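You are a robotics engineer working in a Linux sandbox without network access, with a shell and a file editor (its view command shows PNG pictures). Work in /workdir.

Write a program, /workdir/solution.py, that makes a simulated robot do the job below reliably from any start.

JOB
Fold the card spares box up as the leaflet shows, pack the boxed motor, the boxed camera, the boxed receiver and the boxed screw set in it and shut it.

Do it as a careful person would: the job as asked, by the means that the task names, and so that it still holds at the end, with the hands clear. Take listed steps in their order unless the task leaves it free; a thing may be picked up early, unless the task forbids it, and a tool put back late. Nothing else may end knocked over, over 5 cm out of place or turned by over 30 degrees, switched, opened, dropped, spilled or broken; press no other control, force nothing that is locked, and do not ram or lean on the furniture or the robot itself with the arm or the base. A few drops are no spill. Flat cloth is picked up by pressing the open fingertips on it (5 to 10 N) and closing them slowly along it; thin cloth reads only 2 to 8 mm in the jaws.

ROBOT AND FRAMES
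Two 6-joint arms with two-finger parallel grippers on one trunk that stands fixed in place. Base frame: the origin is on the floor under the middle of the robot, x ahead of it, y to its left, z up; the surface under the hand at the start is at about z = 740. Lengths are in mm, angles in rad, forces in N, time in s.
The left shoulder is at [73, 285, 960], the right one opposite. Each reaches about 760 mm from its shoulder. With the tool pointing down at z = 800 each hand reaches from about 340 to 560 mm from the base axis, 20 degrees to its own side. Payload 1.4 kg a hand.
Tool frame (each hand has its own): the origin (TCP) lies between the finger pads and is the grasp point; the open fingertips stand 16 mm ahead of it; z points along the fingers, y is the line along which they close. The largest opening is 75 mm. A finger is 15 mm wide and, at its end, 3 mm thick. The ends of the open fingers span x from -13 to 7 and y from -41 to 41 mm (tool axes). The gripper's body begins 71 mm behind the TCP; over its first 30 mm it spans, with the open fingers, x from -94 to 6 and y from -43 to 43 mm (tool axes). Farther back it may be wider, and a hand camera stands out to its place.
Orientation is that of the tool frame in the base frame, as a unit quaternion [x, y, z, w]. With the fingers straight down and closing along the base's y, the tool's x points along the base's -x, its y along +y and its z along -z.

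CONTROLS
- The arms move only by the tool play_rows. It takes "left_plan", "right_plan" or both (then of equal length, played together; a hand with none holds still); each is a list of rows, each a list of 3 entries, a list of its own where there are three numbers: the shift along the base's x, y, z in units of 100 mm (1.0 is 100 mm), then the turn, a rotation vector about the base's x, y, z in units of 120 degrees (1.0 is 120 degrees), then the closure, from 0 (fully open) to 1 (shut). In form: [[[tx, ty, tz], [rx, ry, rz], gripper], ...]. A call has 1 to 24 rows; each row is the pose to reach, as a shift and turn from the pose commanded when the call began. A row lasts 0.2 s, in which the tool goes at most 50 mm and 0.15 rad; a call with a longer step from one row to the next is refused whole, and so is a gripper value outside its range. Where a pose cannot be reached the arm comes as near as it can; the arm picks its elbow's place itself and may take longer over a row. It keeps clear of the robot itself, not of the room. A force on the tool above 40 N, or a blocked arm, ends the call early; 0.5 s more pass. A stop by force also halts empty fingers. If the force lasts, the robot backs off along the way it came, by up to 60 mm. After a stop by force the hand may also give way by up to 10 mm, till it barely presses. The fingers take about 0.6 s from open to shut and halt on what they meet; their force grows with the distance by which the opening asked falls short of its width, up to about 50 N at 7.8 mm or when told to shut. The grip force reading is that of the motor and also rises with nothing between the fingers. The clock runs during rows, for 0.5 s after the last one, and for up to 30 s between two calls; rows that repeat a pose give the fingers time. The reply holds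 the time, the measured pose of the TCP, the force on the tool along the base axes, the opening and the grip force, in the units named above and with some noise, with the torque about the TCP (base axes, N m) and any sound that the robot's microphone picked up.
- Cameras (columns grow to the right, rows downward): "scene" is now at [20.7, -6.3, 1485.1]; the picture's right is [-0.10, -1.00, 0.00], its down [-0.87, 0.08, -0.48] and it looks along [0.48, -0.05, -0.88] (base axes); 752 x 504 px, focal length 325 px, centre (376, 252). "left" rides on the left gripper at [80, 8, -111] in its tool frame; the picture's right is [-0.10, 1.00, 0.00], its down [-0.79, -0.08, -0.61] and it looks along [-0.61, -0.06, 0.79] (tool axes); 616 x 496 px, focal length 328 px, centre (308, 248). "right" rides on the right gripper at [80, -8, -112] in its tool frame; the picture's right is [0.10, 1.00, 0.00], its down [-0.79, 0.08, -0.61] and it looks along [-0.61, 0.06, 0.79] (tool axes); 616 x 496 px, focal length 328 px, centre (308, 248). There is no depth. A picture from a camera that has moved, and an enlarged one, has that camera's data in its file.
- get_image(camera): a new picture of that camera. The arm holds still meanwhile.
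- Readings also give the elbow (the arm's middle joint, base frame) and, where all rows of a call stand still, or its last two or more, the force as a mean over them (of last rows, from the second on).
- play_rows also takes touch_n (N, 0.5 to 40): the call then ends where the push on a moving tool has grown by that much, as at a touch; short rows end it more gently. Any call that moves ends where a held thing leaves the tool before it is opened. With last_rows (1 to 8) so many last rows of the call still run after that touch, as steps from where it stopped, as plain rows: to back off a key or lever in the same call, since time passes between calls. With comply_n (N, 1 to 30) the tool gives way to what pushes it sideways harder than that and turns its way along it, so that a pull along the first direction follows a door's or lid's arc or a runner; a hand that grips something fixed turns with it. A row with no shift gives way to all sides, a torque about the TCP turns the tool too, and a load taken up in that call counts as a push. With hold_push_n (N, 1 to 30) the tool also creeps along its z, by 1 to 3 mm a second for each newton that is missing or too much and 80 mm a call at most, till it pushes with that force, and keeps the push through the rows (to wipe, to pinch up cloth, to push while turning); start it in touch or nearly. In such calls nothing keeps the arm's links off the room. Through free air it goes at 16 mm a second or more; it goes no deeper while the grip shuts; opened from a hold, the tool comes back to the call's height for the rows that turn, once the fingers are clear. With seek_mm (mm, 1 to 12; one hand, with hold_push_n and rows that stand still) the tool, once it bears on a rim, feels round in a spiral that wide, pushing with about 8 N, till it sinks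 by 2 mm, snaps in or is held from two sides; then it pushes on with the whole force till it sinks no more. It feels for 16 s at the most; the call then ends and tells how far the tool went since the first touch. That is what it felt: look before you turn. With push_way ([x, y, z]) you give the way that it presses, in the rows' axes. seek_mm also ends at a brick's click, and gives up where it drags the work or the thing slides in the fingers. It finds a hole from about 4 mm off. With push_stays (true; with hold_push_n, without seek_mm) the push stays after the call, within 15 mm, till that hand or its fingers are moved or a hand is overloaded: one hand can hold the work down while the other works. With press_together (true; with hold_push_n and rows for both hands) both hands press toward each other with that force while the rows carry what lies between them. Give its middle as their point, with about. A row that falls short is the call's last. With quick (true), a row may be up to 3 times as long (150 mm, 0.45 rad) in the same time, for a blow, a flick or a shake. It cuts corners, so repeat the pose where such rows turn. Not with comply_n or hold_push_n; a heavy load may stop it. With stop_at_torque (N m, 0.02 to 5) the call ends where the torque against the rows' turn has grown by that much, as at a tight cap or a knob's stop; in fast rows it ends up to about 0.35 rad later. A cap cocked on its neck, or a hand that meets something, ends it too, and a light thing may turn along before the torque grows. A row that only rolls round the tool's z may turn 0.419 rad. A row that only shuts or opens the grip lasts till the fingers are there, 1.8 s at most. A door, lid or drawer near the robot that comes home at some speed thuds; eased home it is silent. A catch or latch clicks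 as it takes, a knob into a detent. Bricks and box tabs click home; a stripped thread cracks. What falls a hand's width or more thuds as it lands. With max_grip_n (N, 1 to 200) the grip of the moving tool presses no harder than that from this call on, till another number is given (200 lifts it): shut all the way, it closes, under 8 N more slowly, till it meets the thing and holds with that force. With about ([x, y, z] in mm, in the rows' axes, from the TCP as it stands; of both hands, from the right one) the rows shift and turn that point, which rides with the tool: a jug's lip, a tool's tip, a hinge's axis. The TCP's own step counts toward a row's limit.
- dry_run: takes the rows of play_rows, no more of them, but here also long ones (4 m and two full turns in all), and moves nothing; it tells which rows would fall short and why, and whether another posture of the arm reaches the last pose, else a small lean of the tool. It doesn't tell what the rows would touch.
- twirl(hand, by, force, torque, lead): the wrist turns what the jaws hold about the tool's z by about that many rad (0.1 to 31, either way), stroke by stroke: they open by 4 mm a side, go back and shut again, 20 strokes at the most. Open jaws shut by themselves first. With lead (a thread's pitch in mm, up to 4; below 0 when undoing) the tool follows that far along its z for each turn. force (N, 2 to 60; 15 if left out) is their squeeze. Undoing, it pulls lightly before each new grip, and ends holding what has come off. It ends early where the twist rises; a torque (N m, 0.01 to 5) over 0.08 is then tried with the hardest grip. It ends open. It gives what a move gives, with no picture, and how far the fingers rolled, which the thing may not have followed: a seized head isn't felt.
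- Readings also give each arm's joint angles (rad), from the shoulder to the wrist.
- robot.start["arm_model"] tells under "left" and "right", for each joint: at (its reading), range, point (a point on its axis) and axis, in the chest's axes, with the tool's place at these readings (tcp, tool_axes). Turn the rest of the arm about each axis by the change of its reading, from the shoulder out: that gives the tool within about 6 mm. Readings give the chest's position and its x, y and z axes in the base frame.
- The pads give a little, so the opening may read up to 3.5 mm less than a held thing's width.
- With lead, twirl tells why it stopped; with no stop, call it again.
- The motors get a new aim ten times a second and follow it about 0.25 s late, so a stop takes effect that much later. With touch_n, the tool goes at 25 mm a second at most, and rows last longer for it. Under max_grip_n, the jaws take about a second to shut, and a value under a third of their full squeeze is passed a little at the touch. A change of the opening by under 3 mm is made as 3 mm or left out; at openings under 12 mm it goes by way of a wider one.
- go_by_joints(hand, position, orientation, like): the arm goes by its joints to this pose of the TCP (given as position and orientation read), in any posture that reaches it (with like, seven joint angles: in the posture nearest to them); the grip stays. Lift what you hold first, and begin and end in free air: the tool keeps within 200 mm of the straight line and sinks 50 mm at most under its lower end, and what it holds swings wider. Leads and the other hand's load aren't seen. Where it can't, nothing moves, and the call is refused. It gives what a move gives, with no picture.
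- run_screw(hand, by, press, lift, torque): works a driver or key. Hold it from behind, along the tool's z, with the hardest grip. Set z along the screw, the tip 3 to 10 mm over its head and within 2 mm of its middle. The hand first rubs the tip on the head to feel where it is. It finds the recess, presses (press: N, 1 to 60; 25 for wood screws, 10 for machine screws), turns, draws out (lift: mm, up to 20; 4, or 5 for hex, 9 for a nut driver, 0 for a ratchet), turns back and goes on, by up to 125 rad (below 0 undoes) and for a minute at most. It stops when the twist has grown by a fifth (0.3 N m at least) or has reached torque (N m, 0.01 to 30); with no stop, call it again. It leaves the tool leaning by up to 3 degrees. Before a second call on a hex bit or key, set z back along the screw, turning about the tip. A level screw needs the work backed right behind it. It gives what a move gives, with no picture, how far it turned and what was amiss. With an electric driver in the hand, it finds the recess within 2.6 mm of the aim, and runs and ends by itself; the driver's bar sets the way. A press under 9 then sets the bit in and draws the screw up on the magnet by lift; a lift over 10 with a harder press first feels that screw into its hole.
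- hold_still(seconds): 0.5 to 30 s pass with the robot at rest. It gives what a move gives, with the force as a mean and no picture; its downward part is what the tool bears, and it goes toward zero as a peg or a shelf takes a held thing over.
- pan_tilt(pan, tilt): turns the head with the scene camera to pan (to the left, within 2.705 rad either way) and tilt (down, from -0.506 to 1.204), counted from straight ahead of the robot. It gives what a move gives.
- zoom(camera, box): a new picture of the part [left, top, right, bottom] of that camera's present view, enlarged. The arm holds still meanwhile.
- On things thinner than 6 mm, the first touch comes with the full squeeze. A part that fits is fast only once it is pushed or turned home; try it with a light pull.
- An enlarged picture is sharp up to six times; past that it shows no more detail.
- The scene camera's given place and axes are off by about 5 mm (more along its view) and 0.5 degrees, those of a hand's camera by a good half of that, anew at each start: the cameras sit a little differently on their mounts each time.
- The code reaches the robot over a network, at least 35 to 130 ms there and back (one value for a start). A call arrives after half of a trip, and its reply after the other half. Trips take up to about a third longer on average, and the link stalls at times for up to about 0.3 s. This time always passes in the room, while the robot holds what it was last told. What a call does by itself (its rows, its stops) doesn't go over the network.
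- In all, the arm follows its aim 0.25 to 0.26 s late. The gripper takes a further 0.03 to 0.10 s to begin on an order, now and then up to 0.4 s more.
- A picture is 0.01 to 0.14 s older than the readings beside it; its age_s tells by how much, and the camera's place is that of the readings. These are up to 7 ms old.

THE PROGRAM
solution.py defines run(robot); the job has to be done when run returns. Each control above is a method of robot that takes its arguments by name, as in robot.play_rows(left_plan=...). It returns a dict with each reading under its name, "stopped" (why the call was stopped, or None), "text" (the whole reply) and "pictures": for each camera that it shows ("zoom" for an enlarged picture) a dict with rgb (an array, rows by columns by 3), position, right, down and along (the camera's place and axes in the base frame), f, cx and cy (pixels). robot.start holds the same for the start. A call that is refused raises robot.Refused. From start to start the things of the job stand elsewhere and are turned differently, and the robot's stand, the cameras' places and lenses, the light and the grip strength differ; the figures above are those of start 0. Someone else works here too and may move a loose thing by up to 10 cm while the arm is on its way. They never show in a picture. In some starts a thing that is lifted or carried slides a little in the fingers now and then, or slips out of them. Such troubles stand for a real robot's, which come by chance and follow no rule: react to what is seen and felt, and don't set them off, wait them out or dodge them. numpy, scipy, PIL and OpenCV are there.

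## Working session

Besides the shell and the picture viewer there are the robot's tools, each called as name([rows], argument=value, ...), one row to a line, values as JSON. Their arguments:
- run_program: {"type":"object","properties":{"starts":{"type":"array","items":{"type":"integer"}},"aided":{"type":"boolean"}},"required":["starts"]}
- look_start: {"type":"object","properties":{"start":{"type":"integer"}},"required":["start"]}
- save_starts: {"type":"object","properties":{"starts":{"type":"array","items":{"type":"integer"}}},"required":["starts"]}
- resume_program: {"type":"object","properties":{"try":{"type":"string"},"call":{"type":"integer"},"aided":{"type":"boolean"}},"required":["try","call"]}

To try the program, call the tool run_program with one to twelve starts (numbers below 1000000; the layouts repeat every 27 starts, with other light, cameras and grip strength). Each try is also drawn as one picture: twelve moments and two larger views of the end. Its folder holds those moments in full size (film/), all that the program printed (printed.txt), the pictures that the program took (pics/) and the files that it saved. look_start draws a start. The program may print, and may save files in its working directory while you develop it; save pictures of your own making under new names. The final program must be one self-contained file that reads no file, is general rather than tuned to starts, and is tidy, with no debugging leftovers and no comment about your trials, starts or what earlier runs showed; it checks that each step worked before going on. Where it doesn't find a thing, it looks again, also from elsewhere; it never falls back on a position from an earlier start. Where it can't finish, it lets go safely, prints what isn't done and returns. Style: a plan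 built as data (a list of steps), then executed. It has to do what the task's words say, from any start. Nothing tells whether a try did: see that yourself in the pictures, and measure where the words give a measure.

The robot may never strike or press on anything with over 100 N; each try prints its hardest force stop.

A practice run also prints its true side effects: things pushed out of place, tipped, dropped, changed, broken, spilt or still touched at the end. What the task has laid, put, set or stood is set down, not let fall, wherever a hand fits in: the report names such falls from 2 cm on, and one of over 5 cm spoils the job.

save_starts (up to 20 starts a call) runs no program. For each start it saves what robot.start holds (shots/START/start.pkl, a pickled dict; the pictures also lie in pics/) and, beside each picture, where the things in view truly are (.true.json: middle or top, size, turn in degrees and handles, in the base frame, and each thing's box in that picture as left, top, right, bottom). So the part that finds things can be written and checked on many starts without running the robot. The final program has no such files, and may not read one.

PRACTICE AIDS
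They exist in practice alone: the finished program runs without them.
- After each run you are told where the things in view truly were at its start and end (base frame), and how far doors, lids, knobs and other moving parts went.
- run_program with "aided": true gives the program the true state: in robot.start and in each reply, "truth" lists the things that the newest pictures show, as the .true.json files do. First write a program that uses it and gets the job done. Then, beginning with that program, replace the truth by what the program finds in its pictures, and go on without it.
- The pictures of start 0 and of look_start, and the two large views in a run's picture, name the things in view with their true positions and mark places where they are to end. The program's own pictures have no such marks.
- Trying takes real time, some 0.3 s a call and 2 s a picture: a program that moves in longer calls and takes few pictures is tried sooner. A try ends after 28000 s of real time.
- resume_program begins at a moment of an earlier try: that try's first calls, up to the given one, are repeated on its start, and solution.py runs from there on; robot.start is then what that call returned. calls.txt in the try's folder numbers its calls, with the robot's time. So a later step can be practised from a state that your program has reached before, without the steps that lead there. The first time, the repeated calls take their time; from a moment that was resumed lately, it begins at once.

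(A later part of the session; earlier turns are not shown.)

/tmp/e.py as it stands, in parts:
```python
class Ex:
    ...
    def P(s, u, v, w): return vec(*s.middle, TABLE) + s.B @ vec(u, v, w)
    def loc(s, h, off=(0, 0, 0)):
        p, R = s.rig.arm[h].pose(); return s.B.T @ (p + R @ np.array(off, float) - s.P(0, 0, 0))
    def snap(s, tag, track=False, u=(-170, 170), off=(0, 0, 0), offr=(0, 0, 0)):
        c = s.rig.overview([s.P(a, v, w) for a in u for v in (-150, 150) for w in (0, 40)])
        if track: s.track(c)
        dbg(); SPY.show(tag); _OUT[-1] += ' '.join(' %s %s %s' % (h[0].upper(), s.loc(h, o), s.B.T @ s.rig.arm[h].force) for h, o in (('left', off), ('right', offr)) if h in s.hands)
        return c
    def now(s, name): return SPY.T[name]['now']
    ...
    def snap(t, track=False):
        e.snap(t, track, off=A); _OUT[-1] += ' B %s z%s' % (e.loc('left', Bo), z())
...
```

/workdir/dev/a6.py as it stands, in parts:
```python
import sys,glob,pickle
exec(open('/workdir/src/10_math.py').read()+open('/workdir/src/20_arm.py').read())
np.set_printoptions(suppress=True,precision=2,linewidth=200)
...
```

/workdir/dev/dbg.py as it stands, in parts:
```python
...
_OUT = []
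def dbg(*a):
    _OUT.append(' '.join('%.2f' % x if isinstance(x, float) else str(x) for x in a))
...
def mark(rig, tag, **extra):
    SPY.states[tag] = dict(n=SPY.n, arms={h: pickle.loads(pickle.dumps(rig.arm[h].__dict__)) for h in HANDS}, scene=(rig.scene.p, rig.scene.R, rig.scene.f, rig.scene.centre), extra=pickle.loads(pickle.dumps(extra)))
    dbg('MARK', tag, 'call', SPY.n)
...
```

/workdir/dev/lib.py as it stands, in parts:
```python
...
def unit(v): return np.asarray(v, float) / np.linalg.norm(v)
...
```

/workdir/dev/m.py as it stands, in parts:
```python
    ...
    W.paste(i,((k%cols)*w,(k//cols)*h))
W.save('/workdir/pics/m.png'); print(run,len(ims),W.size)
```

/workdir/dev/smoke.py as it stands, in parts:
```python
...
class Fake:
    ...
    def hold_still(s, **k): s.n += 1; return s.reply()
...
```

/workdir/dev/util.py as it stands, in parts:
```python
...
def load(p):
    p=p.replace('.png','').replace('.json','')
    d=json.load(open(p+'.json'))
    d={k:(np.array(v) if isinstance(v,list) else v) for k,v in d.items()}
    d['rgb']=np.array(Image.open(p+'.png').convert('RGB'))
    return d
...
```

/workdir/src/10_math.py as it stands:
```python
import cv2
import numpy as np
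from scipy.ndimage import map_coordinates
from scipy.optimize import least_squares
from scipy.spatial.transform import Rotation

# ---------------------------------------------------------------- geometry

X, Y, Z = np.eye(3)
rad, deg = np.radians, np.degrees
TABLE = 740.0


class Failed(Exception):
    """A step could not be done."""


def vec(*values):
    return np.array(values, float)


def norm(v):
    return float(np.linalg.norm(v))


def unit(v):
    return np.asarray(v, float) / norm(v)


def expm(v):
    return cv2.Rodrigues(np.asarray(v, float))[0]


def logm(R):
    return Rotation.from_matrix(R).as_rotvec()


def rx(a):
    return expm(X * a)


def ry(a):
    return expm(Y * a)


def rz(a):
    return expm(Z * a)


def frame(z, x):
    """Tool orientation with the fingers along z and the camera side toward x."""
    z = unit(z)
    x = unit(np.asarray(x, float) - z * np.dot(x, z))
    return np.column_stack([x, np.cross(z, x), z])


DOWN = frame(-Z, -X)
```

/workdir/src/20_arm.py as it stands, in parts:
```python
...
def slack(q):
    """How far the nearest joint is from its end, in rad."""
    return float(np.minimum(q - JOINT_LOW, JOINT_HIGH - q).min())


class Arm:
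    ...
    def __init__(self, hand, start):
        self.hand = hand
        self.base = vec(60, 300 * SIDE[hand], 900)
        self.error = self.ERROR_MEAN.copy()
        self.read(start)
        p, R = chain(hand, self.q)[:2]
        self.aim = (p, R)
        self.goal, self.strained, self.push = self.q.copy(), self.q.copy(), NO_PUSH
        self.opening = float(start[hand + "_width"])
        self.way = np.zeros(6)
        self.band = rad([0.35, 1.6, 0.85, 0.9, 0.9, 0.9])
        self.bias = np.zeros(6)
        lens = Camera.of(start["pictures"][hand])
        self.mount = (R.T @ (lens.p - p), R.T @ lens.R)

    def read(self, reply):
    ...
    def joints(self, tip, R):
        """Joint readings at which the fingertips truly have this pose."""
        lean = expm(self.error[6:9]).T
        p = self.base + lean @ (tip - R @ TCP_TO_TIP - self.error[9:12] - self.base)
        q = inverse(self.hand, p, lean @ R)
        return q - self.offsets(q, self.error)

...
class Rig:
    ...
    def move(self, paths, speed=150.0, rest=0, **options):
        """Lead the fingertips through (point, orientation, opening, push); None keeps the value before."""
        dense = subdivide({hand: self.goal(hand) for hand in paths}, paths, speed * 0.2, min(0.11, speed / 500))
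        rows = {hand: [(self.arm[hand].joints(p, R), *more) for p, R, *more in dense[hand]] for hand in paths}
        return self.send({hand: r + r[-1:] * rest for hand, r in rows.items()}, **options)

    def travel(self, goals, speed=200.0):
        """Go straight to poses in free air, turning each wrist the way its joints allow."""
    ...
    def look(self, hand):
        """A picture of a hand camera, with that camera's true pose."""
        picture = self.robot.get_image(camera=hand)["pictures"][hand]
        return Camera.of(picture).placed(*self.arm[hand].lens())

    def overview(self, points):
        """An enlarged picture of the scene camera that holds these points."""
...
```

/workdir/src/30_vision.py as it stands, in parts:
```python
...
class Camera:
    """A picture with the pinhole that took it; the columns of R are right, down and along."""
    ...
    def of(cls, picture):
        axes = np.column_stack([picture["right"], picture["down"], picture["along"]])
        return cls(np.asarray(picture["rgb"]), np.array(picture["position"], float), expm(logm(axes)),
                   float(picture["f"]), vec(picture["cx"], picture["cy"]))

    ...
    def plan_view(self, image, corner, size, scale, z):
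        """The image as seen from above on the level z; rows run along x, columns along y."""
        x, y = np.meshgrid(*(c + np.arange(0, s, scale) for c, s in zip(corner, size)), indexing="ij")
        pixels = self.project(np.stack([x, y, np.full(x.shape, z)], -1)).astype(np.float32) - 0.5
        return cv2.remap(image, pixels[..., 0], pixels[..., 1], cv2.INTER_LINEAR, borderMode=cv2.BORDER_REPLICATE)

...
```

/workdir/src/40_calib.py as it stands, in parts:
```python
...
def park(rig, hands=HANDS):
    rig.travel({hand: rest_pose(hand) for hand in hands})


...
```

```bash
cd /workdir; cat > dev/e4.py <<'EOF'
def experiment(rig, st):
    e = Ex(rig, st); P = e.P; e.hands = []
    def H(lean, f, w=4, v=-100):
        R = e.B @ rx(rad(lean)) @ DOWN; off = vec(0, -39, 0)
        return (P(30, v, w) - R @ off, R, 75., -f * Z)
    A, Bo = vec(6, -39, 0), vec(6, 39, 0)
    def F(off, v, w, yaw=0, roll=0, pitch=0, f=(0, 0)):
        R = e.B @ rz(rad(yaw)) @ ry(rad(roll)) @ rx(-rad(pitch)) @ frame(-Z, -Y)
        return (P(-off[1] - 0, v, w) - R @ off, R, 75., e.B @ vec(0, -f[0], f[1]))
    def z(): return SPY.T.get('left side', {}).get('centre', [0, 0, 0])[2] - 741
    def s(t):
        rig.overview([P(0, 0, 0), P(0, 150, 0)]); a, b = e.loc('left', A), e.loc('left', Bo)
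        _OUT[-1] += ' %s:A%.0f,%.1f,%.0f B%.1f,%.0f z%d |' % (t, *a, *b[1:], z())
    rig.travel({'right': H(15, 0, 30), 'left': F(A, 150, 40, -8, 0, -4)})
    rig.move({'right': [H(15, 0), H(15, 12)]}, 25)
    for push, pitch, yaws in ((6, -4, (-5, -3, -1.5, 0, 1.5, 3, 6)), (6, -10, (-5, -3, -1.5, 0, 1.5, 3, 6)), (6, 0, (-5, -3, -1.5, 0, 1.5, 3, 6)), (6, -4, (6,)), (9, -4, (-3, 0, 3, 6))):
        rig.travel({'left': F(A, 150, 15, -8, 0, pitch)}); e.snap('try %d %d' % (push, pitch), True); dbg('  ')
        rig.move({'left': [F(A, v, 0, -8, 0, pitch, f) for v, f in ((149, (0, 0)), (149, (0, -2)), (142, (2, -2)), (142, (push, -2)))]}, 15)
        rig.move({'left': [F(A, 142, 17, -8, 0, pitch, f=(push, 0)), F(A, 142, 17, -8, -9, pitch, f=(push, 0))]}, 15); s('roll')
        for yaw in yaws:
            if z() < 8: break
            rig.move({'left': [F(A, 142, 17, yaw, -9, pitch, f=(push, 0)) if yaw < 0 else F(Bo, 142, 4.8, yaw, -9, pitch, f=(push, 0))]}, 15 if len(yaws) > 1 else 100); s(yaw)
        if z() >= 8:
            rig.move({'left': [F(Bo, 142, 5, 6, 0, pitch, f=(push, 0))]}, 25); s('level')
            rig.move({'left': [F(Bo, 142, 5, 0, 0, 0, f=(push, 0))]}, 25); s('square')
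            rig.move({'left': [F(Bo, 134, 8, 0, 0, 35, f=(3, 0))]}, 25); s('pitch')
            rig.move({'left': [F(Bo, 134, 8, 0, 0, 35)]}, 25); s('free')
            rig.move({'left': [F(Bo, 160, 8, 0, 0, 35)]}, 25)
        rig.move({'left': [F(A, 155, 25, -8, 0, -4)]}, 40)
EOF
dev/go dev/e4.py 006 cal
```

```text
smoke ok 69 calls 212 rowsresume 006_start1 37
```

resume_program(try="006_start1", call=37, aided=true)

```text
start 1: the program ran to its end; ended at 184 s after 110 calls; force stops 0; side effects: spares box right side is still touched; picture: runs/020_start1/film.png
truly, at the start (base frame, mm): card spares box middle [364.0, 94.0, 741.0], turned -83.0 degrees; boxed motor middle [292.0, -143.0, 759.0], turned -96.0 degrees; card spares box inside top [366.0, 94.0, 743.0], turned -83.0 degrees; boxed camera middle [289.0, -233.0, 758.0], turned -88.0 degrees; boxed receiver middle [384.0, -148.0, 754.0], turned -96.0 degrees; boxed screw set middle [381.0, -238.0, 755.0], turned -88.0 degrees; card spares box right front ear middle [277.0, -36.0, 741.0], turned to -0.0 degrees (shut 90.0, open 0.0); card spares box front wall middle [266.0, 82.0, 741.0], turned to -0.0 degrees (shut 90.0, open 0.0); card spares box wall top middle [240.0, 79.0, 741.0], turned to -0.0 degrees (shut 90.0, open 0.0); card spares box inner wall middle [215.0, 76.0, 741.0], turned to 0.0 degrees (shut 90.0, open 0.0); card spares box right side middle [378.0, -24.0, 741.0], turned to 0.0 degrees (shut 90.0, open 0.0); card spares box left front ear middle [249.0, 200.0, 741.0], turned to -0.0 degrees (shut 90.0, open 0.0); order tray middle [337.0, -191.0, 745.0], turned -92.0 degrees; card spares box left side middle [350.0, 212.0, 741.0], turned to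 0.0 degrees (shut 90.0, open 0.0); card spares box right back ear middle [476.0, -12.0, 741.0], turned to 0.0 degrees (shut 90.0, open 0.0); card spares box back wall middle [463.0, 106.0, 741.0], turned to -0.0 degrees (shut 90.0, open 0.0)
truly, at the end (base frame, mm): card spares box middle [356.0, 77.0, 742.0], turned -76.0 degrees; boxed motor middle [292.0, -143.0, 759.0], turned -96.0 degrees; card spares box inside top [357.0, 77.0, 743.0], turned -76.0 degrees; boxed camera middle [289.0, -233.0, 758.0], turned -88.0 degrees; boxed receiver middle [384.0, -148.0, 754.0], turned -96.0 degrees; boxed screw set middle [381.0, -238.0, 755.0], turned -88.0 degrees; card spares box left side middle [328.0, 193.0, 742.0], turned to -0.0 degrees (shut 90.0, open 0.0); card spares box right side middle [384.0, -39.0, 741.0], turned to -0.0 degrees (shut 90.0, open 0.0); card spares box right back ear middle [479.0, -16.0, 742.0], turned to 0.2 degrees (shut 90.0, open 0.0); card spares box back wall middle [452.0, 100.0, 742.0], turned to 0.0 degrees (shut 90.0, open 0.0); card spares box left back ear middle [423.0, 215.0, 742.0], turned to 0.0 degrees (shut 90.0, open 0.0); card spares box left front ear middle [229.0, 169.0, 742.0], turned to 0.0 degrees (shut 90.0, open 0.0); card spares box right front ear middle [285.0, -63.0, 742.0], turned to 0.0 degrees (shut 90.0, open 0.0); card spares box front wall middle [259.0, 53.0, 742.0], turned to 0.6 degrees (shut 90.0, open 0.0); card spares box right lid wing middle [572.0, 17.0, 742.0], turned to 0.9 degrees (shut 90.0, open 0.0); card spares box wall top middle [234.0, 47.0, 742.0], turned to -0.0 degrees (shut 90.0, open 0.0)
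truly, parts that move: card spares box right front ear turns from 90 (shut) to 0 (open) degrees: -0 at the start, -0 to -0 on the way, 0 at the end; card spares box front wall turns from 90 (shut) to 0 (open) degrees: -0 at the start, -0 to 0.7 on the way, 0.6 at the end; card spares box wall top turns from 90 (shut) to 0 (open) degrees: -0 at the start, -0 to -0 on the way, -0 at the end; card spares box inner wall turns from 90 (shut) to 0 (open) degrees: 0 at the start, 0 to 0 on the way, 0 at the end; card spares box right side turns from 90 (shut) to 0 (open) degrees: 0 at the start, 0 to 4.3 on the way, -0 at the end; card spares box left front ear turns from 90 (shut) to 0 (open) degrees: -0 at the start, -0 to -0 on the way, 0 at the end; card spares box left side turns from 90 (shut) to 0 (open) degrees: 0 at the start, 0 to 1.6 on the way, -0 at the end; card spares box right back ear turns from 90 (shut) to 0 (open) degrees: 0 at the start, 0 to 0.2 on the way, 0.2 at the end
```

```bash
cd /workdir; dev/o
```

```text
== 020_start1
41 try 6 -4 | box 364,94,741 -83 0  
   roll:A41,141.7,18 B149.9,6 z16 | -5:A41,141.6,17 B146.5,5 z15 | -3:A39,139.4,17 B142.2,5 z4 |
51 try 6 -10 | box 364,93,741 -83 0  L=1 rlw=1
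   roll:A40,141.8,18 B150.4,6 z16 | -5:A40,141.6,18 B146.7,5 z16 | -3:A40,141.6,18 B144.2,6 z17 | -1.5:A39,141.8,18 B144.3,6 z17 | 0:A38,141.5,18 B143.4,6 z17 | 1.5:A36,142.4,17 B142.6,6 z17 | 3:A35,144.1,17 B142.3,6 z17 | 6:A34,147.1,17 B141.8,6 z17 | level:A32,146.8,4 B141.3,5 z17 | square:A32,140.1,3 B139.1,5 z17 | pitch:A34,133.7,8 B133.6,10 z16 | free:A35,134.5,8 B134.6,10 z16 |
80 try 6 0 | box 362,90,741 -81 0  F=1 L=1 rlw=1
   roll:A42,140.6,18 B149.2,6 z17 | -5:A42,141.0,19 B146.3,6 z17 | -3:A43,140.6,19 B142.8,6 z15 | -1.5:A43,140.7,19 B141.8,6 z15 | 0:A42,140.7,19 B141.2,6 z15 | 1.5:A40,140.4,18 B140.1,5 z14 | 3:A39,141.5,19 B139.7,6 z15 | 6:A38,145.0,18 B139.6,5 z14 | level:A38,144.4,5 B139.0,5 z15 | square:A37,139.4,5 B138.7,6 z15 | pitch:A39,135.4,8 B135.0,8 z14 | free:A39,136.2,8 B136.0,8 z14 |
109 try 6 -4 | box 360,87,741 -80 0  F=1 L=1 rlw=1
   roll:A39,141.6,18 B150.2,6 z16 | 6:A37,147.2,18 B142.0,6 z12 | level:A35,146.7,4 B141.0,4 z12 | square:A34,141.1,4 B140.3,5 z13 | pitch:A37,136.8,8 B136.7,9 z13 | free:A37,136.8,8 B136.7,9 z13 |
126 try 9 -4 | box 359,85,741 -80 0  F=1 L=1 rlw=1
   roll:A41,141.4,18 B149.1,6 z17 | -3:A39,138.1,18 B141.6,6 z12 | 0:A30,132.3,16 B136.3,5 z11 | 3:A29,134.0,15 B135.6,5 z11 | 6:A27,134.3,16 B134.2,6 z12 | level:A50,111.8,19 B108.1,17 z1 | square:A49,102.9,21 B104.6,18 z1 | pitch:A38,128.9,11 B129.2,11 z1 | free:A42,132.0,10 B132.3,9 z1 |
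```

```bash
cd /workdir
cat > dev/e4.py <<'EOF'
def experiment(rig, st):
    e = Ex(rig, st); P = e.P; e.hands = ['left']
    def H(lean, f, w=4, v=-100):
        R = e.B @ rx(rad(lean)) @ frame(-Z, Y)
        return (P(0, v, w), R, 75., -f * Z)
    A, Bo = vec(6, -39, 0), vec(6, 39, 0)
    def F(off, v, w, yaw=0, roll=0, pitch=0, f=(0, 0)):
        R = e.B @ rz(rad(yaw)) @ ry(rad(roll)) @ rx(-rad(pitch)) @ frame(-Z, -Y)
        return (P(-off[1] - 0, v, w) - R @ off, R, 75., e.B @ vec(0, -f[0], f[1]))
    def arc(a, r, pitch, f=4): return F(vec(6, 0, 0), 96.5 + r * np.cos(rad(a)), r * np.sin(rad(a)) + 1, 0, 0, pitch, (f * np.sin(rad(a)), f * np.cos(rad(a))))
    def z(): return SPY.T.get('left side', {}).get('centre', [0, 0, 0])[2] - 741
    def snap(t, track=False):
        e.snap(t, track, off=vec(6, 0, 0)); _OUT[-1] += ' z%s' % z()
    push, pitch = 6, -10
    rig.travel({'right': H(10, 0, 30), 'left': F(A, 150, 40, -8, 0, pitch)})
    rig.move({'right': [H(10, 0), H(10, 14)]}, 25)
    rig.travel({'left': F(A, 150, 15, -8, 0, pitch)})
    rig.move({'left': [F(A, v, 0, -8, 0, pitch, f) for v, f in ((149, (0, 0)), (149, (0, -2)), (142, (2, -2)), (142, (push, -2)))] +
        [F(A, 142, 17, -8, 0, pitch, f=(push, 0)), F(A, 142, 17, -8, -9, pitch, f=(push, 0)), F(A, 142, 17, 0, -9, pitch, f=(push, 0)), F(Bo, 142, 4.8, 5, -9, pitch, f=(push, 0)),
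         F(Bo, 142, 5, 5, 0, pitch, f=(4, 0)), F(Bo, 141, 5, 0, 0, 0, f=(4, 0)), F(Bo, 134, 8, 0, 0, 35, f=(3, 0)), F(Bo, 134, 8, 0, 0, 35)]}, 20); snap('under')
    if z() < 8: return
    rig.move({'right': [H(10, 0), H(10, 0, 25), H(30, 0, 30, 0), H(30, 0, 4, 0), H(30, 22, 4, 0)]}, 40); snap('hold')
    mark(rig, 'under', middle=e.middle, angle=e.angle)
    rig.move({'left': [F(Bo, 128, 14, 0, 0, 35, f=(6, 4))]}, 25); snap('up'); rig.look('left')
    if e.now('left side') < 12: return
    for a in (45, 60, 90, 115, 135, 150):
        rig.move({'left': [arc(b, 34, 35, 6) for b in np.linspace(30, a, 6)]}, 40); snap('at %d' % a)
        rig.move({'left': [arc(b, 34, 35, 0) for b in np.linspace(a, 30, 6)] + [F(Bo, 134, 8, 0, 0, 35)]}, 40); snap('released')
        if a == 90: rig.robot.hold_still(seconds=20); snap('20 s')
    rig.robot.hold_still(seconds=30); snap('30 s')
EOF
dev/go dev/e4.py 006 cal
```

```text
LIMIT call 38 right [ 34.  40. 100.  35.  81. 117.] [380.  -4. 785.]
LIMIT call 39 right [ 35.  41. 101.  35.  81. 117.] [372.  -6. 772.]
smoke ok 44 calls 100 rowsresume 006_start1 37
```

resume_program(try="006_start1", call=37, aided=true)

```text
start 1: the program ran to its end; ended at 181 s after 41 calls; force stops 0; side effects: spares box is still touched; picture: runs/021_start1/film.png
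truly, at the start (base frame, mm): card spares box middle [364.0, 94.0, 741.0], turned -83.0 degrees; boxed motor middle [292.0, -143.0, 759.0], turned -96.0 degrees; card spares box inside top [366.0, 94.0, 743.0], turned -83.0 degrees; boxed camera middle [289.0, -233.0, 758.0], turned -88.0 degrees; boxed receiver middle [384.0, -148.0, 754.0], turned -96.0 degrees; boxed screw set middle [381.0, -238.0, 755.0], turned -88.0 degrees; card spares box right front ear middle [277.0, -36.0, 741.0], turned to -0.0 degrees (shut 90.0, open 0.0); card spares box front wall middle [266.0, 82.0, 741.0], turned to -0.0 degrees (shut 90.0, open 0.0); card spares box wall top middle [240.0, 79.0, 741.0], turned to -0.0 degrees (shut 90.0, open 0.0); card spares box inner wall middle [215.0, 76.0, 741.0], turned to 0.0 degrees (shut 90.0, open 0.0); card spares box right side middle [378.0, -24.0, 741.0], turned to 0.0 degrees (shut 90.0, open 0.0); card spares box left front ear middle [249.0, 200.0, 741.0], turned to -0.0 degrees (shut 90.0, open 0.0); order tray middle [337.0, -191.0, 745.0], turned -92.0 degrees; card spares box left side middle [350.0, 212.0, 741.0], turned to 0.0 degrees (shut 90.0, open 0.0); card spares box right back ear middle [476.0, -12.0, 741.0], turned to 0.0 degrees (shut 90.0, open 0.0); card spares box back wall middle [463.0, 106.0, 741.0], turned to -0.0 degrees (shut 90.0, open 0.0)
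truly, at the end (base frame, mm): card spares box middle [361.0, 78.0, 741.0], turned -83.0 degrees; boxed motor middle [292.0, -143.0, 759.0], turned -96.0 degrees; card spares box inside top [363.0, 78.0, 743.0], turned -83.0 degrees; boxed camera middle [289.0, -233.0, 758.0], turned -88.0 degrees; boxed receiver middle [384.0, -148.0, 754.0], turned -96.0 degrees; boxed screw set middle [381.0, -238.0, 755.0], turned -88.0 degrees; card spares box left side middle [347.0, 195.0, 748.0], turned to 15.8 degrees (shut 90.0, open 0.0); card spares box front wall middle [263.0, 65.0, 742.0], turned to 0.5 degrees (shut 90.0, open 0.0); card spares box left back ear middle [445.0, 207.0, 748.0], turned to 0.0 degrees (shut 90.0, open 0.0); card spares box back wall middle [460.0, 90.0, 741.0], turned to -0.0 degrees (shut 90.0, open 0.0); card spares box left front ear middle [246.0, 182.0, 748.0], turned to 0.0 degrees (shut 90.0, open 0.0); card spares box wall top middle [237.0, 62.0, 742.0], turned to -0.0 degrees (shut 90.0, open 0.0); card spares box right side middle [376.0, -41.0, 742.0], turned to 1.3 degrees (shut 90.0, open 0.0); card spares box inner wall middle [212.0, 59.0, 742.0], turned to -0.0 degrees (shut 90.0, open 0.0); card spares box right front ear middle [275.0, -53.0, 742.0], turned to 0.3 degrees (shut 90.0, open 0.0); card spares box right back ear middle [474.0, -28.0, 742.0], turned to 0.0 degrees (shut 90.0, open 0.0)
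truly, parts that move: card spares box right front ear turns from 90 (shut) to 0 (open) degrees: -0 at the start, -0 to 0.3 on the way, 0.3 at the end; card spares box front wall turns from 90 (shut) to 0 (open) degrees: -0 at the start, -0 to 0.6 on the way, 0.5 at the end; card spares box wall top turns from 90 (shut) to 0 (open) degrees: -0 at the start, -0 to -0 on the way, -0 at the end; card spares box inner wall turns from 90 (shut) to 0 (open) degrees: 0 at the start, 0 to 0 on the way, -0 at the end; card spares box right side turns from 90 (shut) to 0 (open) degrees: 0 at the start, 0 to 3.7 on the way, 1.3 at the end; card spares box left front ear turns from 90 (shut) to 0 (open) degrees: -0 at the start, -0 to -0 on the way, 0 at the end; card spares box left side turns from 90 (shut) to 0 (open) degrees: 0 at the start, 0 to 49.5 on the way, 15.8 at the end; card spares box right back ear turns from 90 (shut) to 0 (open) degrees: 0 at the start, 0 to 0 on the way, 0 at the end
```

```bash
cd /workdir; dev/o
```

```text
== 021_start1
44 under | box 364,94,748 -83 4  B=1 F=1 L=2 R=4 L [  1.6 138.    7.6] [-2.9 -0.3  1.7] z15.0
  # 46 stops so far: 1 | stopped in row 5 (right hand): the arm was blocked (hand on something outside); the commanded pose is now the measured one
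47 hold | box 364,93,742 -83 1  F=1 L=15 R=1 L [  1.1 137.9   7.9] [0.4 0.6 1.6] z8.0
MARK under call 47
  # 48 stops so far: 1
49 up | box 362,88,743 -83 1  F=1 L=23 R=1 L [ -4.5 130.4  15. ] [ 1.6  7.7 -4.6] z13.0
  # 51 stops so far: 1
52 at 45 | box 361,86,744 -83 2  F=1 L=39 R=2 L [ -5.5 121.5  27.8] [ 3.4  6.5 -3.1] z20.0
  # 53 stops so far: 1
54 released | box 361,86,741 -83 0  F=1 L=16 R=1 L [ -4.5 135.8   8.6] [-1.3 -1.   0.9] z7.0
  # 55 stops so far: 1
56 at 60 | box 361,77,742 -82 0  L=49 R=1 L [ -6.3 110.6  33.4] [ 2.3  4.7 -2.7] z19.0
  # 57 stops so far: 1
58 released | box 361,77,742 -83 0  L=22 R=1 L [ -5.4 135.    8.9] [-2.4 -1.4  1.1] z9.0
  # 59 stops so far: 1
60 at 90 | box 361,77,742 -83 0  L=22 R=1 L [-11.7  80.1  48.2] [ 2.1  1.1 -2.5] z9.0
  # 61 stops so far: 1
62 released | box 361,77,741 -83 0  L=22 R=1 L [ -4.2 133.1  11.5] [-2.1 -0.6  1.5] z9.0
  # 63 stops so far: 1
64 20 s | box 361,77,741 -83 0  L=22 R=1 L [ -4.2 133.1  11.5] [-2.1 -0.6  1.5] z9.0
  # 65 stops so far: 1
66 at 115 | box 361,77,741 -83 0  L=22 R=1 L [-13.9  71.1  37.5] [-0.5 -0.5  1.2] z9.0
  # 67 stops so far: 1
68 released | box 361,77,741 -83 0  L=22 R=1 L [ -3.8 133.2  10.4] [-2.1 -1.2  1.5] z9.0
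  # 69 stops so far: 1
70 at 135 | box 361,77,741 -83 0  L=22 R=1 L [-15.7  66.7  22.4] [0.5 0.7 1.5] z9.0
  # 71 stops so far: 1
72 released | box 361,77,741 -83 0  L=22 R=1 L [ -4.5 132.7  12. ] [-1.6 -0.5  2.3] z9.0
  # 73 stops so far: 1
74 at 150 | box 361,77,741 -83 0  L=15 R=1 L [-17.   66.8  13.4] [-1.6  1.8  4.5] z7.0
  # 75 stops so far: 1
76 released | box 361,77,741 -83 0  L=16 R=1 L [ -3.  132.3  11.4] [-1.5 -1.   2.2] z7.0
  # 77 stops so far: 1
78 30 s | box 361,78,741 -83 0  L=16 R=1 L [ -3.  132.3  11.4] [-1.5 -1.   2.2] z7.0
```

```bash
cd /workdir
python3 - <<'EOF'
import json,glob
for i in range(27):
    T={}
    for f in glob.glob(f'shots/{i}/pics/*.true.json'):
        for a in json.load(open(f))['things']: T[a['name']]=a
    b=T['card spares box']; s='%2d box %3d %3d h%+3d |'%(i,*b['centre'][:2],b['yaw']+90)
    for k,a in T.items():
        if not k.startswith(('card sp','boxed')): s+=' %s %d,%d %s;'%(k,*(a.get('centre') or a.get('top'))[:2],a.get('yaw',''))
    print(s)
EOF
python3 - <<'EOF'
import pickle,sys,numpy as np,cv2
exec(open('/workdir/src/10_math.py').read()+open('/workdir/src/30_vision.py').read())
ims=[]
for i in (0,1,2,5,7,11,14,17,20,22,25,26):
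    st=pickle.load(open(f'/workdir/shots/{i}/start.pkl','rb')); c=Camera.of(st['pictures']['scene'])
    v=c.plan_view(c.rgb,(50,-600),(1000,1400),3.6,740.)[::-1,::-1].copy()
    for x in range(200,1050,200): cv2.line(v,(0,int((1050-x)/3.6)),(8,int((1050-x)/3.6)),(255,0,0))
    cv2.line(v,(int(800/3.6),0),(int(800/3.6),8),(255,0,0)); cv2.putText(v,str(i),(10,20),0,.6,(255,255,0),2); ims.append(v)
cv2.imwrite('/workdir/pics/m.png',np.vstack([np.hstack(ims[k:k+4]) for k in (0,4,8)])[...,::-1])
EOF
```

```text
 0 box 415  50 h+23 | order tray 392,-228 -80.0;
 1 box 364  94 h +7 | order tray 337,-191 -92.0;
 2 box 474 155 h+25 | order tray 443,-159 -86.0; landing pad 657,-313 ;
 3 box 448 151 h -4 | order tray 372,-103 -89.0;
 4 box 415 190 h -8 | order tray 371,-114 -90.0;
 5 box 397 174 h+10 | order tray 326,-94 -89.0;
 6 box 437 150 h+20 | order tray 400,-132 -98.0; landing pad 607,-263 ;
 7 box 456 159 h-31 | order tray 399,-124 -88.0;
 8 box 455 180 h-11 | order tray 393,-92 -92.0;
 9 box 368  89 h +2 | order tray 265,-185 -96.0;
10 box 328 172 h-30 | order tray 276,-98 -98.0;
11 box 358  63 h +9 | order tray 290,-207 -89.0; landing pad 507,-363 ;
12 box 375 120 h-22 | order tray 315,-164 -77.0;
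13 box 395 168 h+11 | order tray 348,-101 -87.0;
14 box 431 114 h +5 | order tray 364,-141 -89.0; landing pad 607,-313 ;
15 box 432 197 h-13 | order tray 384,-130 -85.0;
16 box 453 171 h+17 | order tray 407,-116 -92.0;
17 box 386 141 h-22 | order tray 331,-174 -84.0; landing pad 557,-313 ;
18 box 478 155 h +7 | order tray 442,-136 -92.0;
19 box 456 191 h+18 | order tray 393,-104 -97.0;
20 box 363  84 h+26 | order tray 265,-198 -84.0;
21 box 414 203 h -9 | order tray 324,-89 -97.0;
22 box 454 147 h-24 | order tray 378,-129 -73.0; landing pad 607,-263 ;
23 box 451  51 h -4 | order tray 376,-211 -103.0;
24 box 415 155 h+12 | order tray 348,-158 -87.0; landing pad 557,-313 ;
25 box 390 115 h-15 | order tray 348,-148 -89.0;
26 box 423 204 h -6 | order tray 386,-124 -96.0;
```

View /workdir/pics/m.png

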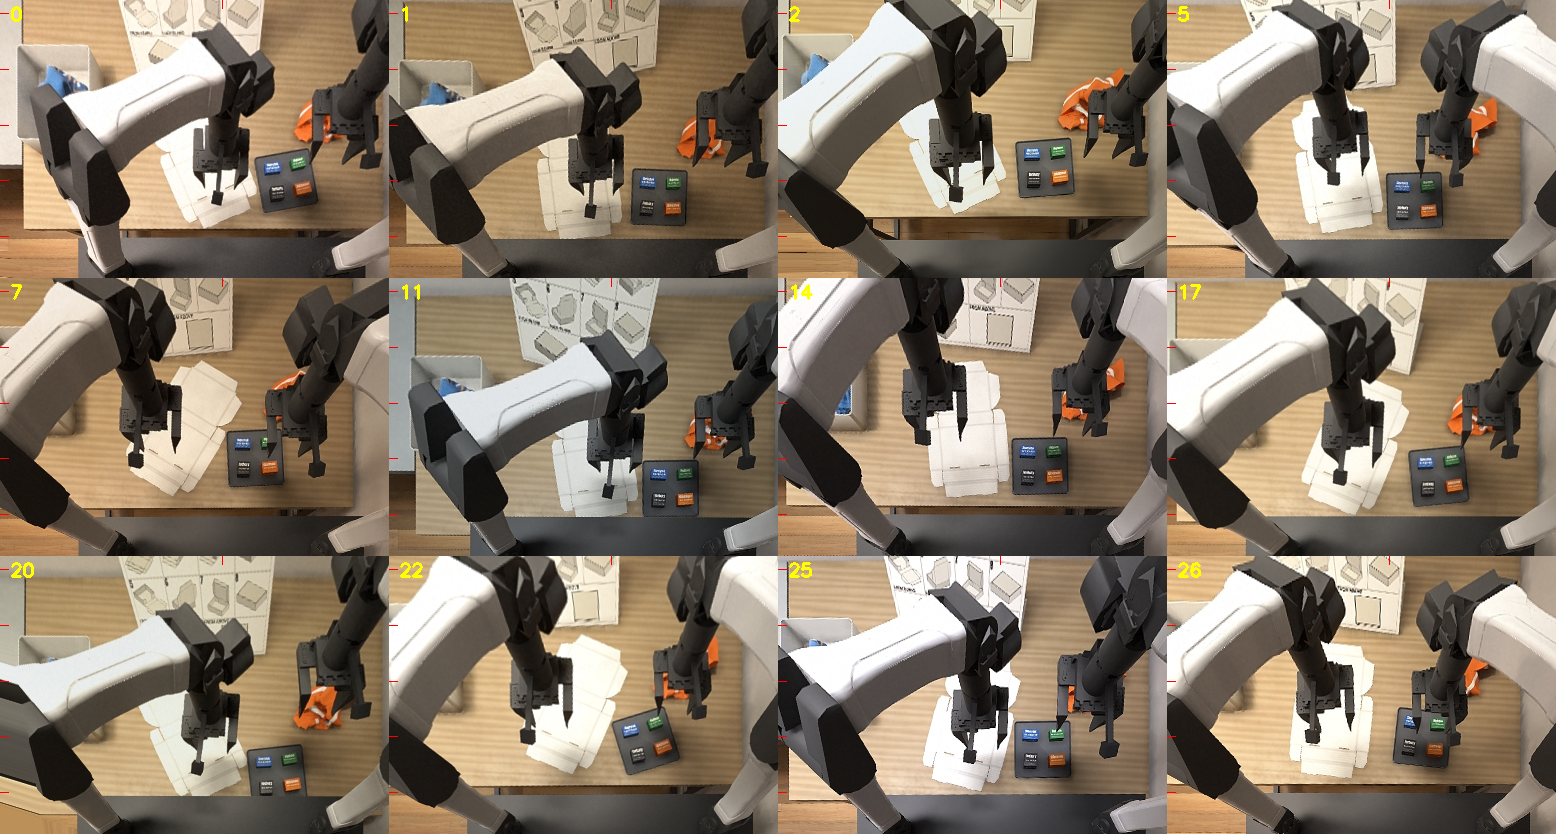

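```bash
cd /workdir
cat > dev/e4.py <<'EOF'
def experiment(rig, st):
    e = Ex(rig, st); P = e.P; e.hands = ['left', 'right']
    p = vec(400, 0, 1020); d = unit(p - rig.scene.p); zt = unit(np.cross(d, X) * -1); zt = zt * np.sign(zt[1])
    for x, o in ((np.cross(d, zt), 0.), (-d, 40.), (d, 40.)):
        R = frame(zt, x); dbg(slack(rig.arm['right'].joints(p, R)))
        if slack(rig.arm['right'].joints(p, R)) < 0.05: continue
        rig.travel({'right': (p, R, o)})
        rig.overview([p + 20 * zt, p - 130 * zt]); rig.overview([p + 20 * zt, p - 330 * zt])
    park(rig, ['right'])
    rig.travel({'left': (vec(330, 200, 830), frame(vec(-.6, 0, -1), -X), 75.)}); rig.look('left')
    rig.travel({'left': (vec(330, 300, 900), frame(vec(0, 0, -1), vec(-.5, -1, 0)), 75.)}); rig.look('left')
    def H(lean, f, w=4, v=-100):
        R = e.B @ rx(rad(lean)) @ frame(-Z, -Y)
        return (P(0, v, w), R, 75., -f * Z)
    A, Bo = vec(6, -39, 0), vec(6, 39, 0)
    def F(off, v, w, yaw=0, roll=0, pitch=0, f=(0, 0)):
        R = e.B @ rz(rad(yaw)) @ ry(rad(roll)) @ rx(-rad(pitch)) @ frame(-Z, -Y)
        return (P(-off[1] - 0, v, w) - R @ off, R, 75., e.B @ vec(0, -f[0], f[1]))
    def arc(a, r, pitch, f=4): return F(vec(6, 0, 0), 96.5 + r * np.cos(rad(a)), r * np.sin(rad(a)) + 1, 0, 0, pitch, (f * np.sin(rad(a)), f * np.cos(rad(a))))
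    def z(): return SPY.T.get('left side', {}).get('centre', [0, 0, 0])[2] - 741
    def snap(t, track=False):
        e.snap(t, track, off=vec(6, 0, 0)); _OUT[-1] += ' z%s' % z()
    push, pitch = 6, -10
    rig.travel({'right': H(18, 0, 30), 'left': F(A, 150, 40, -8, 0, pitch)})
    rig.move({'right': [H(18, 0), H(18, 14)]}, 25)
    rig.travel({'left': F(A, 150, 15, -8, 0, pitch)})
    rig.move({'left': [F(A, v, 0, -8, 0, pitch, f) for v, f in ((149, (0, 0)), (149, (0, -2)), (142, (2, -2)), (142, (push, -2)))] +
        [F(A, 142, 17, -8, 0, pitch, f=(push, 0)), F(A, 142, 17, -8, -9, pitch, f=(push, 0)), F(A, 142, 17, 0, -9, pitch, f=(push, 0)), F(Bo, 142, 4.8, 5, -9, pitch, f=(push, 0)),
         F(Bo, 142, 5, 5, 0, pitch, f=(4, 0)), F(Bo, 141, 5, 0, 0, 0, f=(4, 0)), F(Bo, 134, 8, 0, 0, 35, f=(3, 0)), F(Bo, 134, 8, 0, 0, 35)]}, 20); snap('under')
    if z() < 8: return
    rig.move({'right': [H(18, 0), H(18, 0, 25), H(25, 0, 30, 0), H(25, 0, 6, 0), H(25, 22, 6, 0)]}, 40); snap('hold'); e.hands = ['left']
    mark(rig, 'under', middle=e.middle, angle=e.angle)
    rig.move({'left': [F(Bo, 128, 12, 0, 0, 35, f=(5, 3))]}, 25); snap('up'); rig.look('left')
    if e.now('left side') < 12: return
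    for a in (70, 100, 125, 150):
        rig.move({'left': [arc(b, 30, 35, 5) for b in np.linspace(30, a, 6)]}, 40); snap('at %d' % a)
        rig.move({'left': [arc(b, 30, 35, 0) for b in np.linspace(a, 30, 6)] + [F(Bo, 134, 8, 0, 0, 35)]}, 40); snap('released')
EOF
dev/go dev/e4.py 006 cal
```

```text
LIMIT call 44 left [15. 51. 73. 87. 81. 12.] [344. 185. 856.]
LIMIT call 46 left [14. 50. 74. 87. 83. 16.] [344. 196. 860.]
smoke ok 54 calls 189 rowsresume 006_start1 37
```

resume_program(try="006_start1", call=37, aided=true)

```text
start 1: the program ran to its end; ended at 138 s after 39 calls; force stops 0; side effects: spares box is still touched; picture: runs/022_start1/film.png
truly, at the start (base frame, mm): card spares box middle [364.0, 94.0, 741.0], turned -83.0 degrees; boxed motor middle [292.0, -143.0, 759.0], turned -96.0 degrees; card spares box inside top [366.0, 94.0, 743.0], turned -83.0 degrees; boxed camera middle [289.0, -233.0, 758.0], turned -88.0 degrees; boxed receiver middle [384.0, -148.0, 754.0], turned -96.0 degrees; boxed screw set middle [381.0, -238.0, 755.0], turned -88.0 degrees; card spares box right front ear middle [277.0, -36.0, 741.0], turned to -0.0 degrees (shut 90.0, open 0.0); card spares box front wall middle [266.0, 82.0, 741.0], turned to -0.0 degrees (shut 90.0, open 0.0); card spares box wall top middle [240.0, 79.0, 741.0], turned to -0.0 degrees (shut 90.0, open 0.0); card spares box inner wall middle [215.0, 76.0, 741.0], turned to 0.0 degrees (shut 90.0, open 0.0); card spares box right side middle [378.0, -24.0, 741.0], turned to 0.0 degrees (shut 90.0, open 0.0); card spares box left front ear middle [249.0, 200.0, 741.0], turned to -0.0 degrees (shut 90.0, open 0.0); order tray middle [337.0, -191.0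, 745.0], turned -92.0 degrees; card spares box left side middle [350.0, 212.0, 741.0], turned to 0.0 degrees (shut 90.0, open 0.0); card spares box right back ear middle [476.0, -12.0, 741.0], turned to 0.0 degrees (shut 90.0, open 0.0); card spares box back wall middle [463.0, 106.0, 741.0], turned to -0.0 degrees (shut 90.0, open 0.0)
truly, at the end (base frame, mm): card spares box middle [365.0, 92.0, 741.0], turned -83.0 degrees; boxed motor middle [292.0, -143.0, 759.0], turned -96.0 degrees; card spares box inside top [366.0, 92.0, 743.0], turned -83.0 degrees; boxed camera middle [289.0, -233.0, 758.0], turned -88.0 degrees; boxed receiver middle [384.0, -148.0, 754.0], turned -96.0 degrees; card spares box left side middle [351.0, 206.0, 755.0], turned to 36.8 degrees (shut 90.0, open 0.0); card spares box back wall middle [463.0, 104.0, 742.0], turned to 0.0 degrees (shut 90.0, open 0.0); card spares box left back ear middle [449.0, 217.0, 755.0], turned to 0.0 degrees (shut 90.0, open 0.0); card spares box front wall middle [266.0, 80.0, 742.0], turned to 0.5 degrees (shut 90.0, open 0.0); card spares box left front ear middle [250.0, 193.0, 755.0], turned to 0.0 degrees (shut 90.0, open 0.0); card spares box right side middle [379.0, -27.0, 742.0], turned to 1.4 degrees (shut 90.0, open 0.0); card spares box wall top middle [240.0, 77.0, 742.0], turned to -0.0 degrees (shut 90.0, open 0.0); card spares box right back ear middle [477.0, -15.0, 742.0], turned to 0.0 degrees (shut 90.0, open 0.0); card spares box inner wall middle [215.0, 74.0, 742.0], turned to -0.0 degrees (shut 90.0, open 0.0); card spares box right front ear middle [278.0, -38.0, 742.0], turned to 0.1 degrees (shut 90.0, open 0.0); card spares box lid middle [557.0, 115.0, 742.0], turned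 to -0.0 degrees (shut 90.0, open 0.0)
truly, parts that move: card spares box right front ear turns from 90 (shut) to 0 (open) degrees: -0 at the start, -0 to 0.1 on the way, 0.1 at the end; card spares box front wall turns from 90 (shut) to 0 (open) degrees: -0 at the start, -0 to 0.6 on the way, 0.5 at the end; card spares box wall top turns from 90 (shut) to 0 (open) degrees: -0 at the start, -0 to -0 on the way, -0 at the end; card spares box inner wall turns from 90 (shut) to 0 (open) degrees: 0 at the start, 0 to 0 on the way, -0 at the end; card spares box right side turns from 90 (shut) to 0 (open) degrees: 0 at the start, 0 to 3.6 on the way, 1.4 at the end; card spares box left front ear turns from 90 (shut) to 0 (open) degrees: -0 at the start, -0 to -0 on the way, 0 at the end; card spares box left side turns from 90 (shut) to 0 (open) degrees: 0 at the start, 0 to 64.1 on the way, 36.8 at the end; card spares box right back ear turns from 90 (shut) to 0 (open) degrees: 0 at the start, 0 to 0 on the way, 0 at the end
```

```bash
cd /workdir; dev/o; ls runs/022*/pics | grep png | tr '\n' ' '
```

```text
== 022_start1
-0.25
-0.32
0.32
54 under | box 364,93,747 -83 4  B=1 F=1 L=2 R=4 L [  1.3 138.3   7.7] [-2.5 -0.8  2.2]  R [  -2.2 -101.6    3.3] [-0.6  0.3 17.5] z14.0
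57 hold | box 365,93,741 -83 0  L=17 R=1 L [  2.2 138.8   7.6] [-2.5 -2.   0.9]  R [-3.7 -1.7  1.2] [ 1.2 -0.5 23.8] z7.0
MARK under call 57
59 up | box 365,93,741 -83 0  L=20 R=1 L [  0.8 136.4  10.1] [ 2.3 11.2 -3.7] z8.0
62 at 70 | box 365,93,741 -83 0  L=59 R=1 L [  2.6 113.4  25.5] [ 2.6  8.  -1. ] z20.0
64 released | box 365,93,741 -83 0  L=27 R=1 L [  1.6 135.7   7.8] [-1.4 -1.8  1.8] z11.0
66 at 100 | box 365,93,741 -83 0  L=64 R=1 L [ -4.2 104.4  13.1] [ 2.4  6.5 -3.3] z21.0
68 released | box 365,93,741 -83 0  L=31 R=1 L [ -0.1 134.8   7.9] [-2.4 -2.   2.6] z12.0
70 at 125 | box 365,92,741 -83 0  L=62 R=1 L [ -4.  100.7   6.1] [-2.3 11.9  5. ] z20.0
72 released | box 365,92,741 -83 0  L=34 R=1 L [  1.4 135.1   7.8] [-2.6 -1.4  2.8] z13.0
74 at 150 | box 365,92,741 -83 0  L=63 R=1 L [-6.2 99.6  6.7] [-3.8 21.5 19.2] z21.0
76 released | box 365,92,741 -83 0  L=37 R=1 L [  2.3 135.3   7.9] [-1.2 -2.   2.2] z14.0
052_zoom.png 053_zoom.png 058_left.png 061_left.png 071_zoom.png 075_zoom.png 077_zoom.png 078_left.png 080_zoom.png 082_zoom.png 085_zoom.png 087_zoom.png 089_zoom.png 092_zoom.png 094_zoom.png 096_zoom.png 
```

```bash
cd /workdir; python3 dev/m.py last 2 750 52 53 58 61
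```

```text
/workdir/runs/022_start1 4 (1500, 1004)
```

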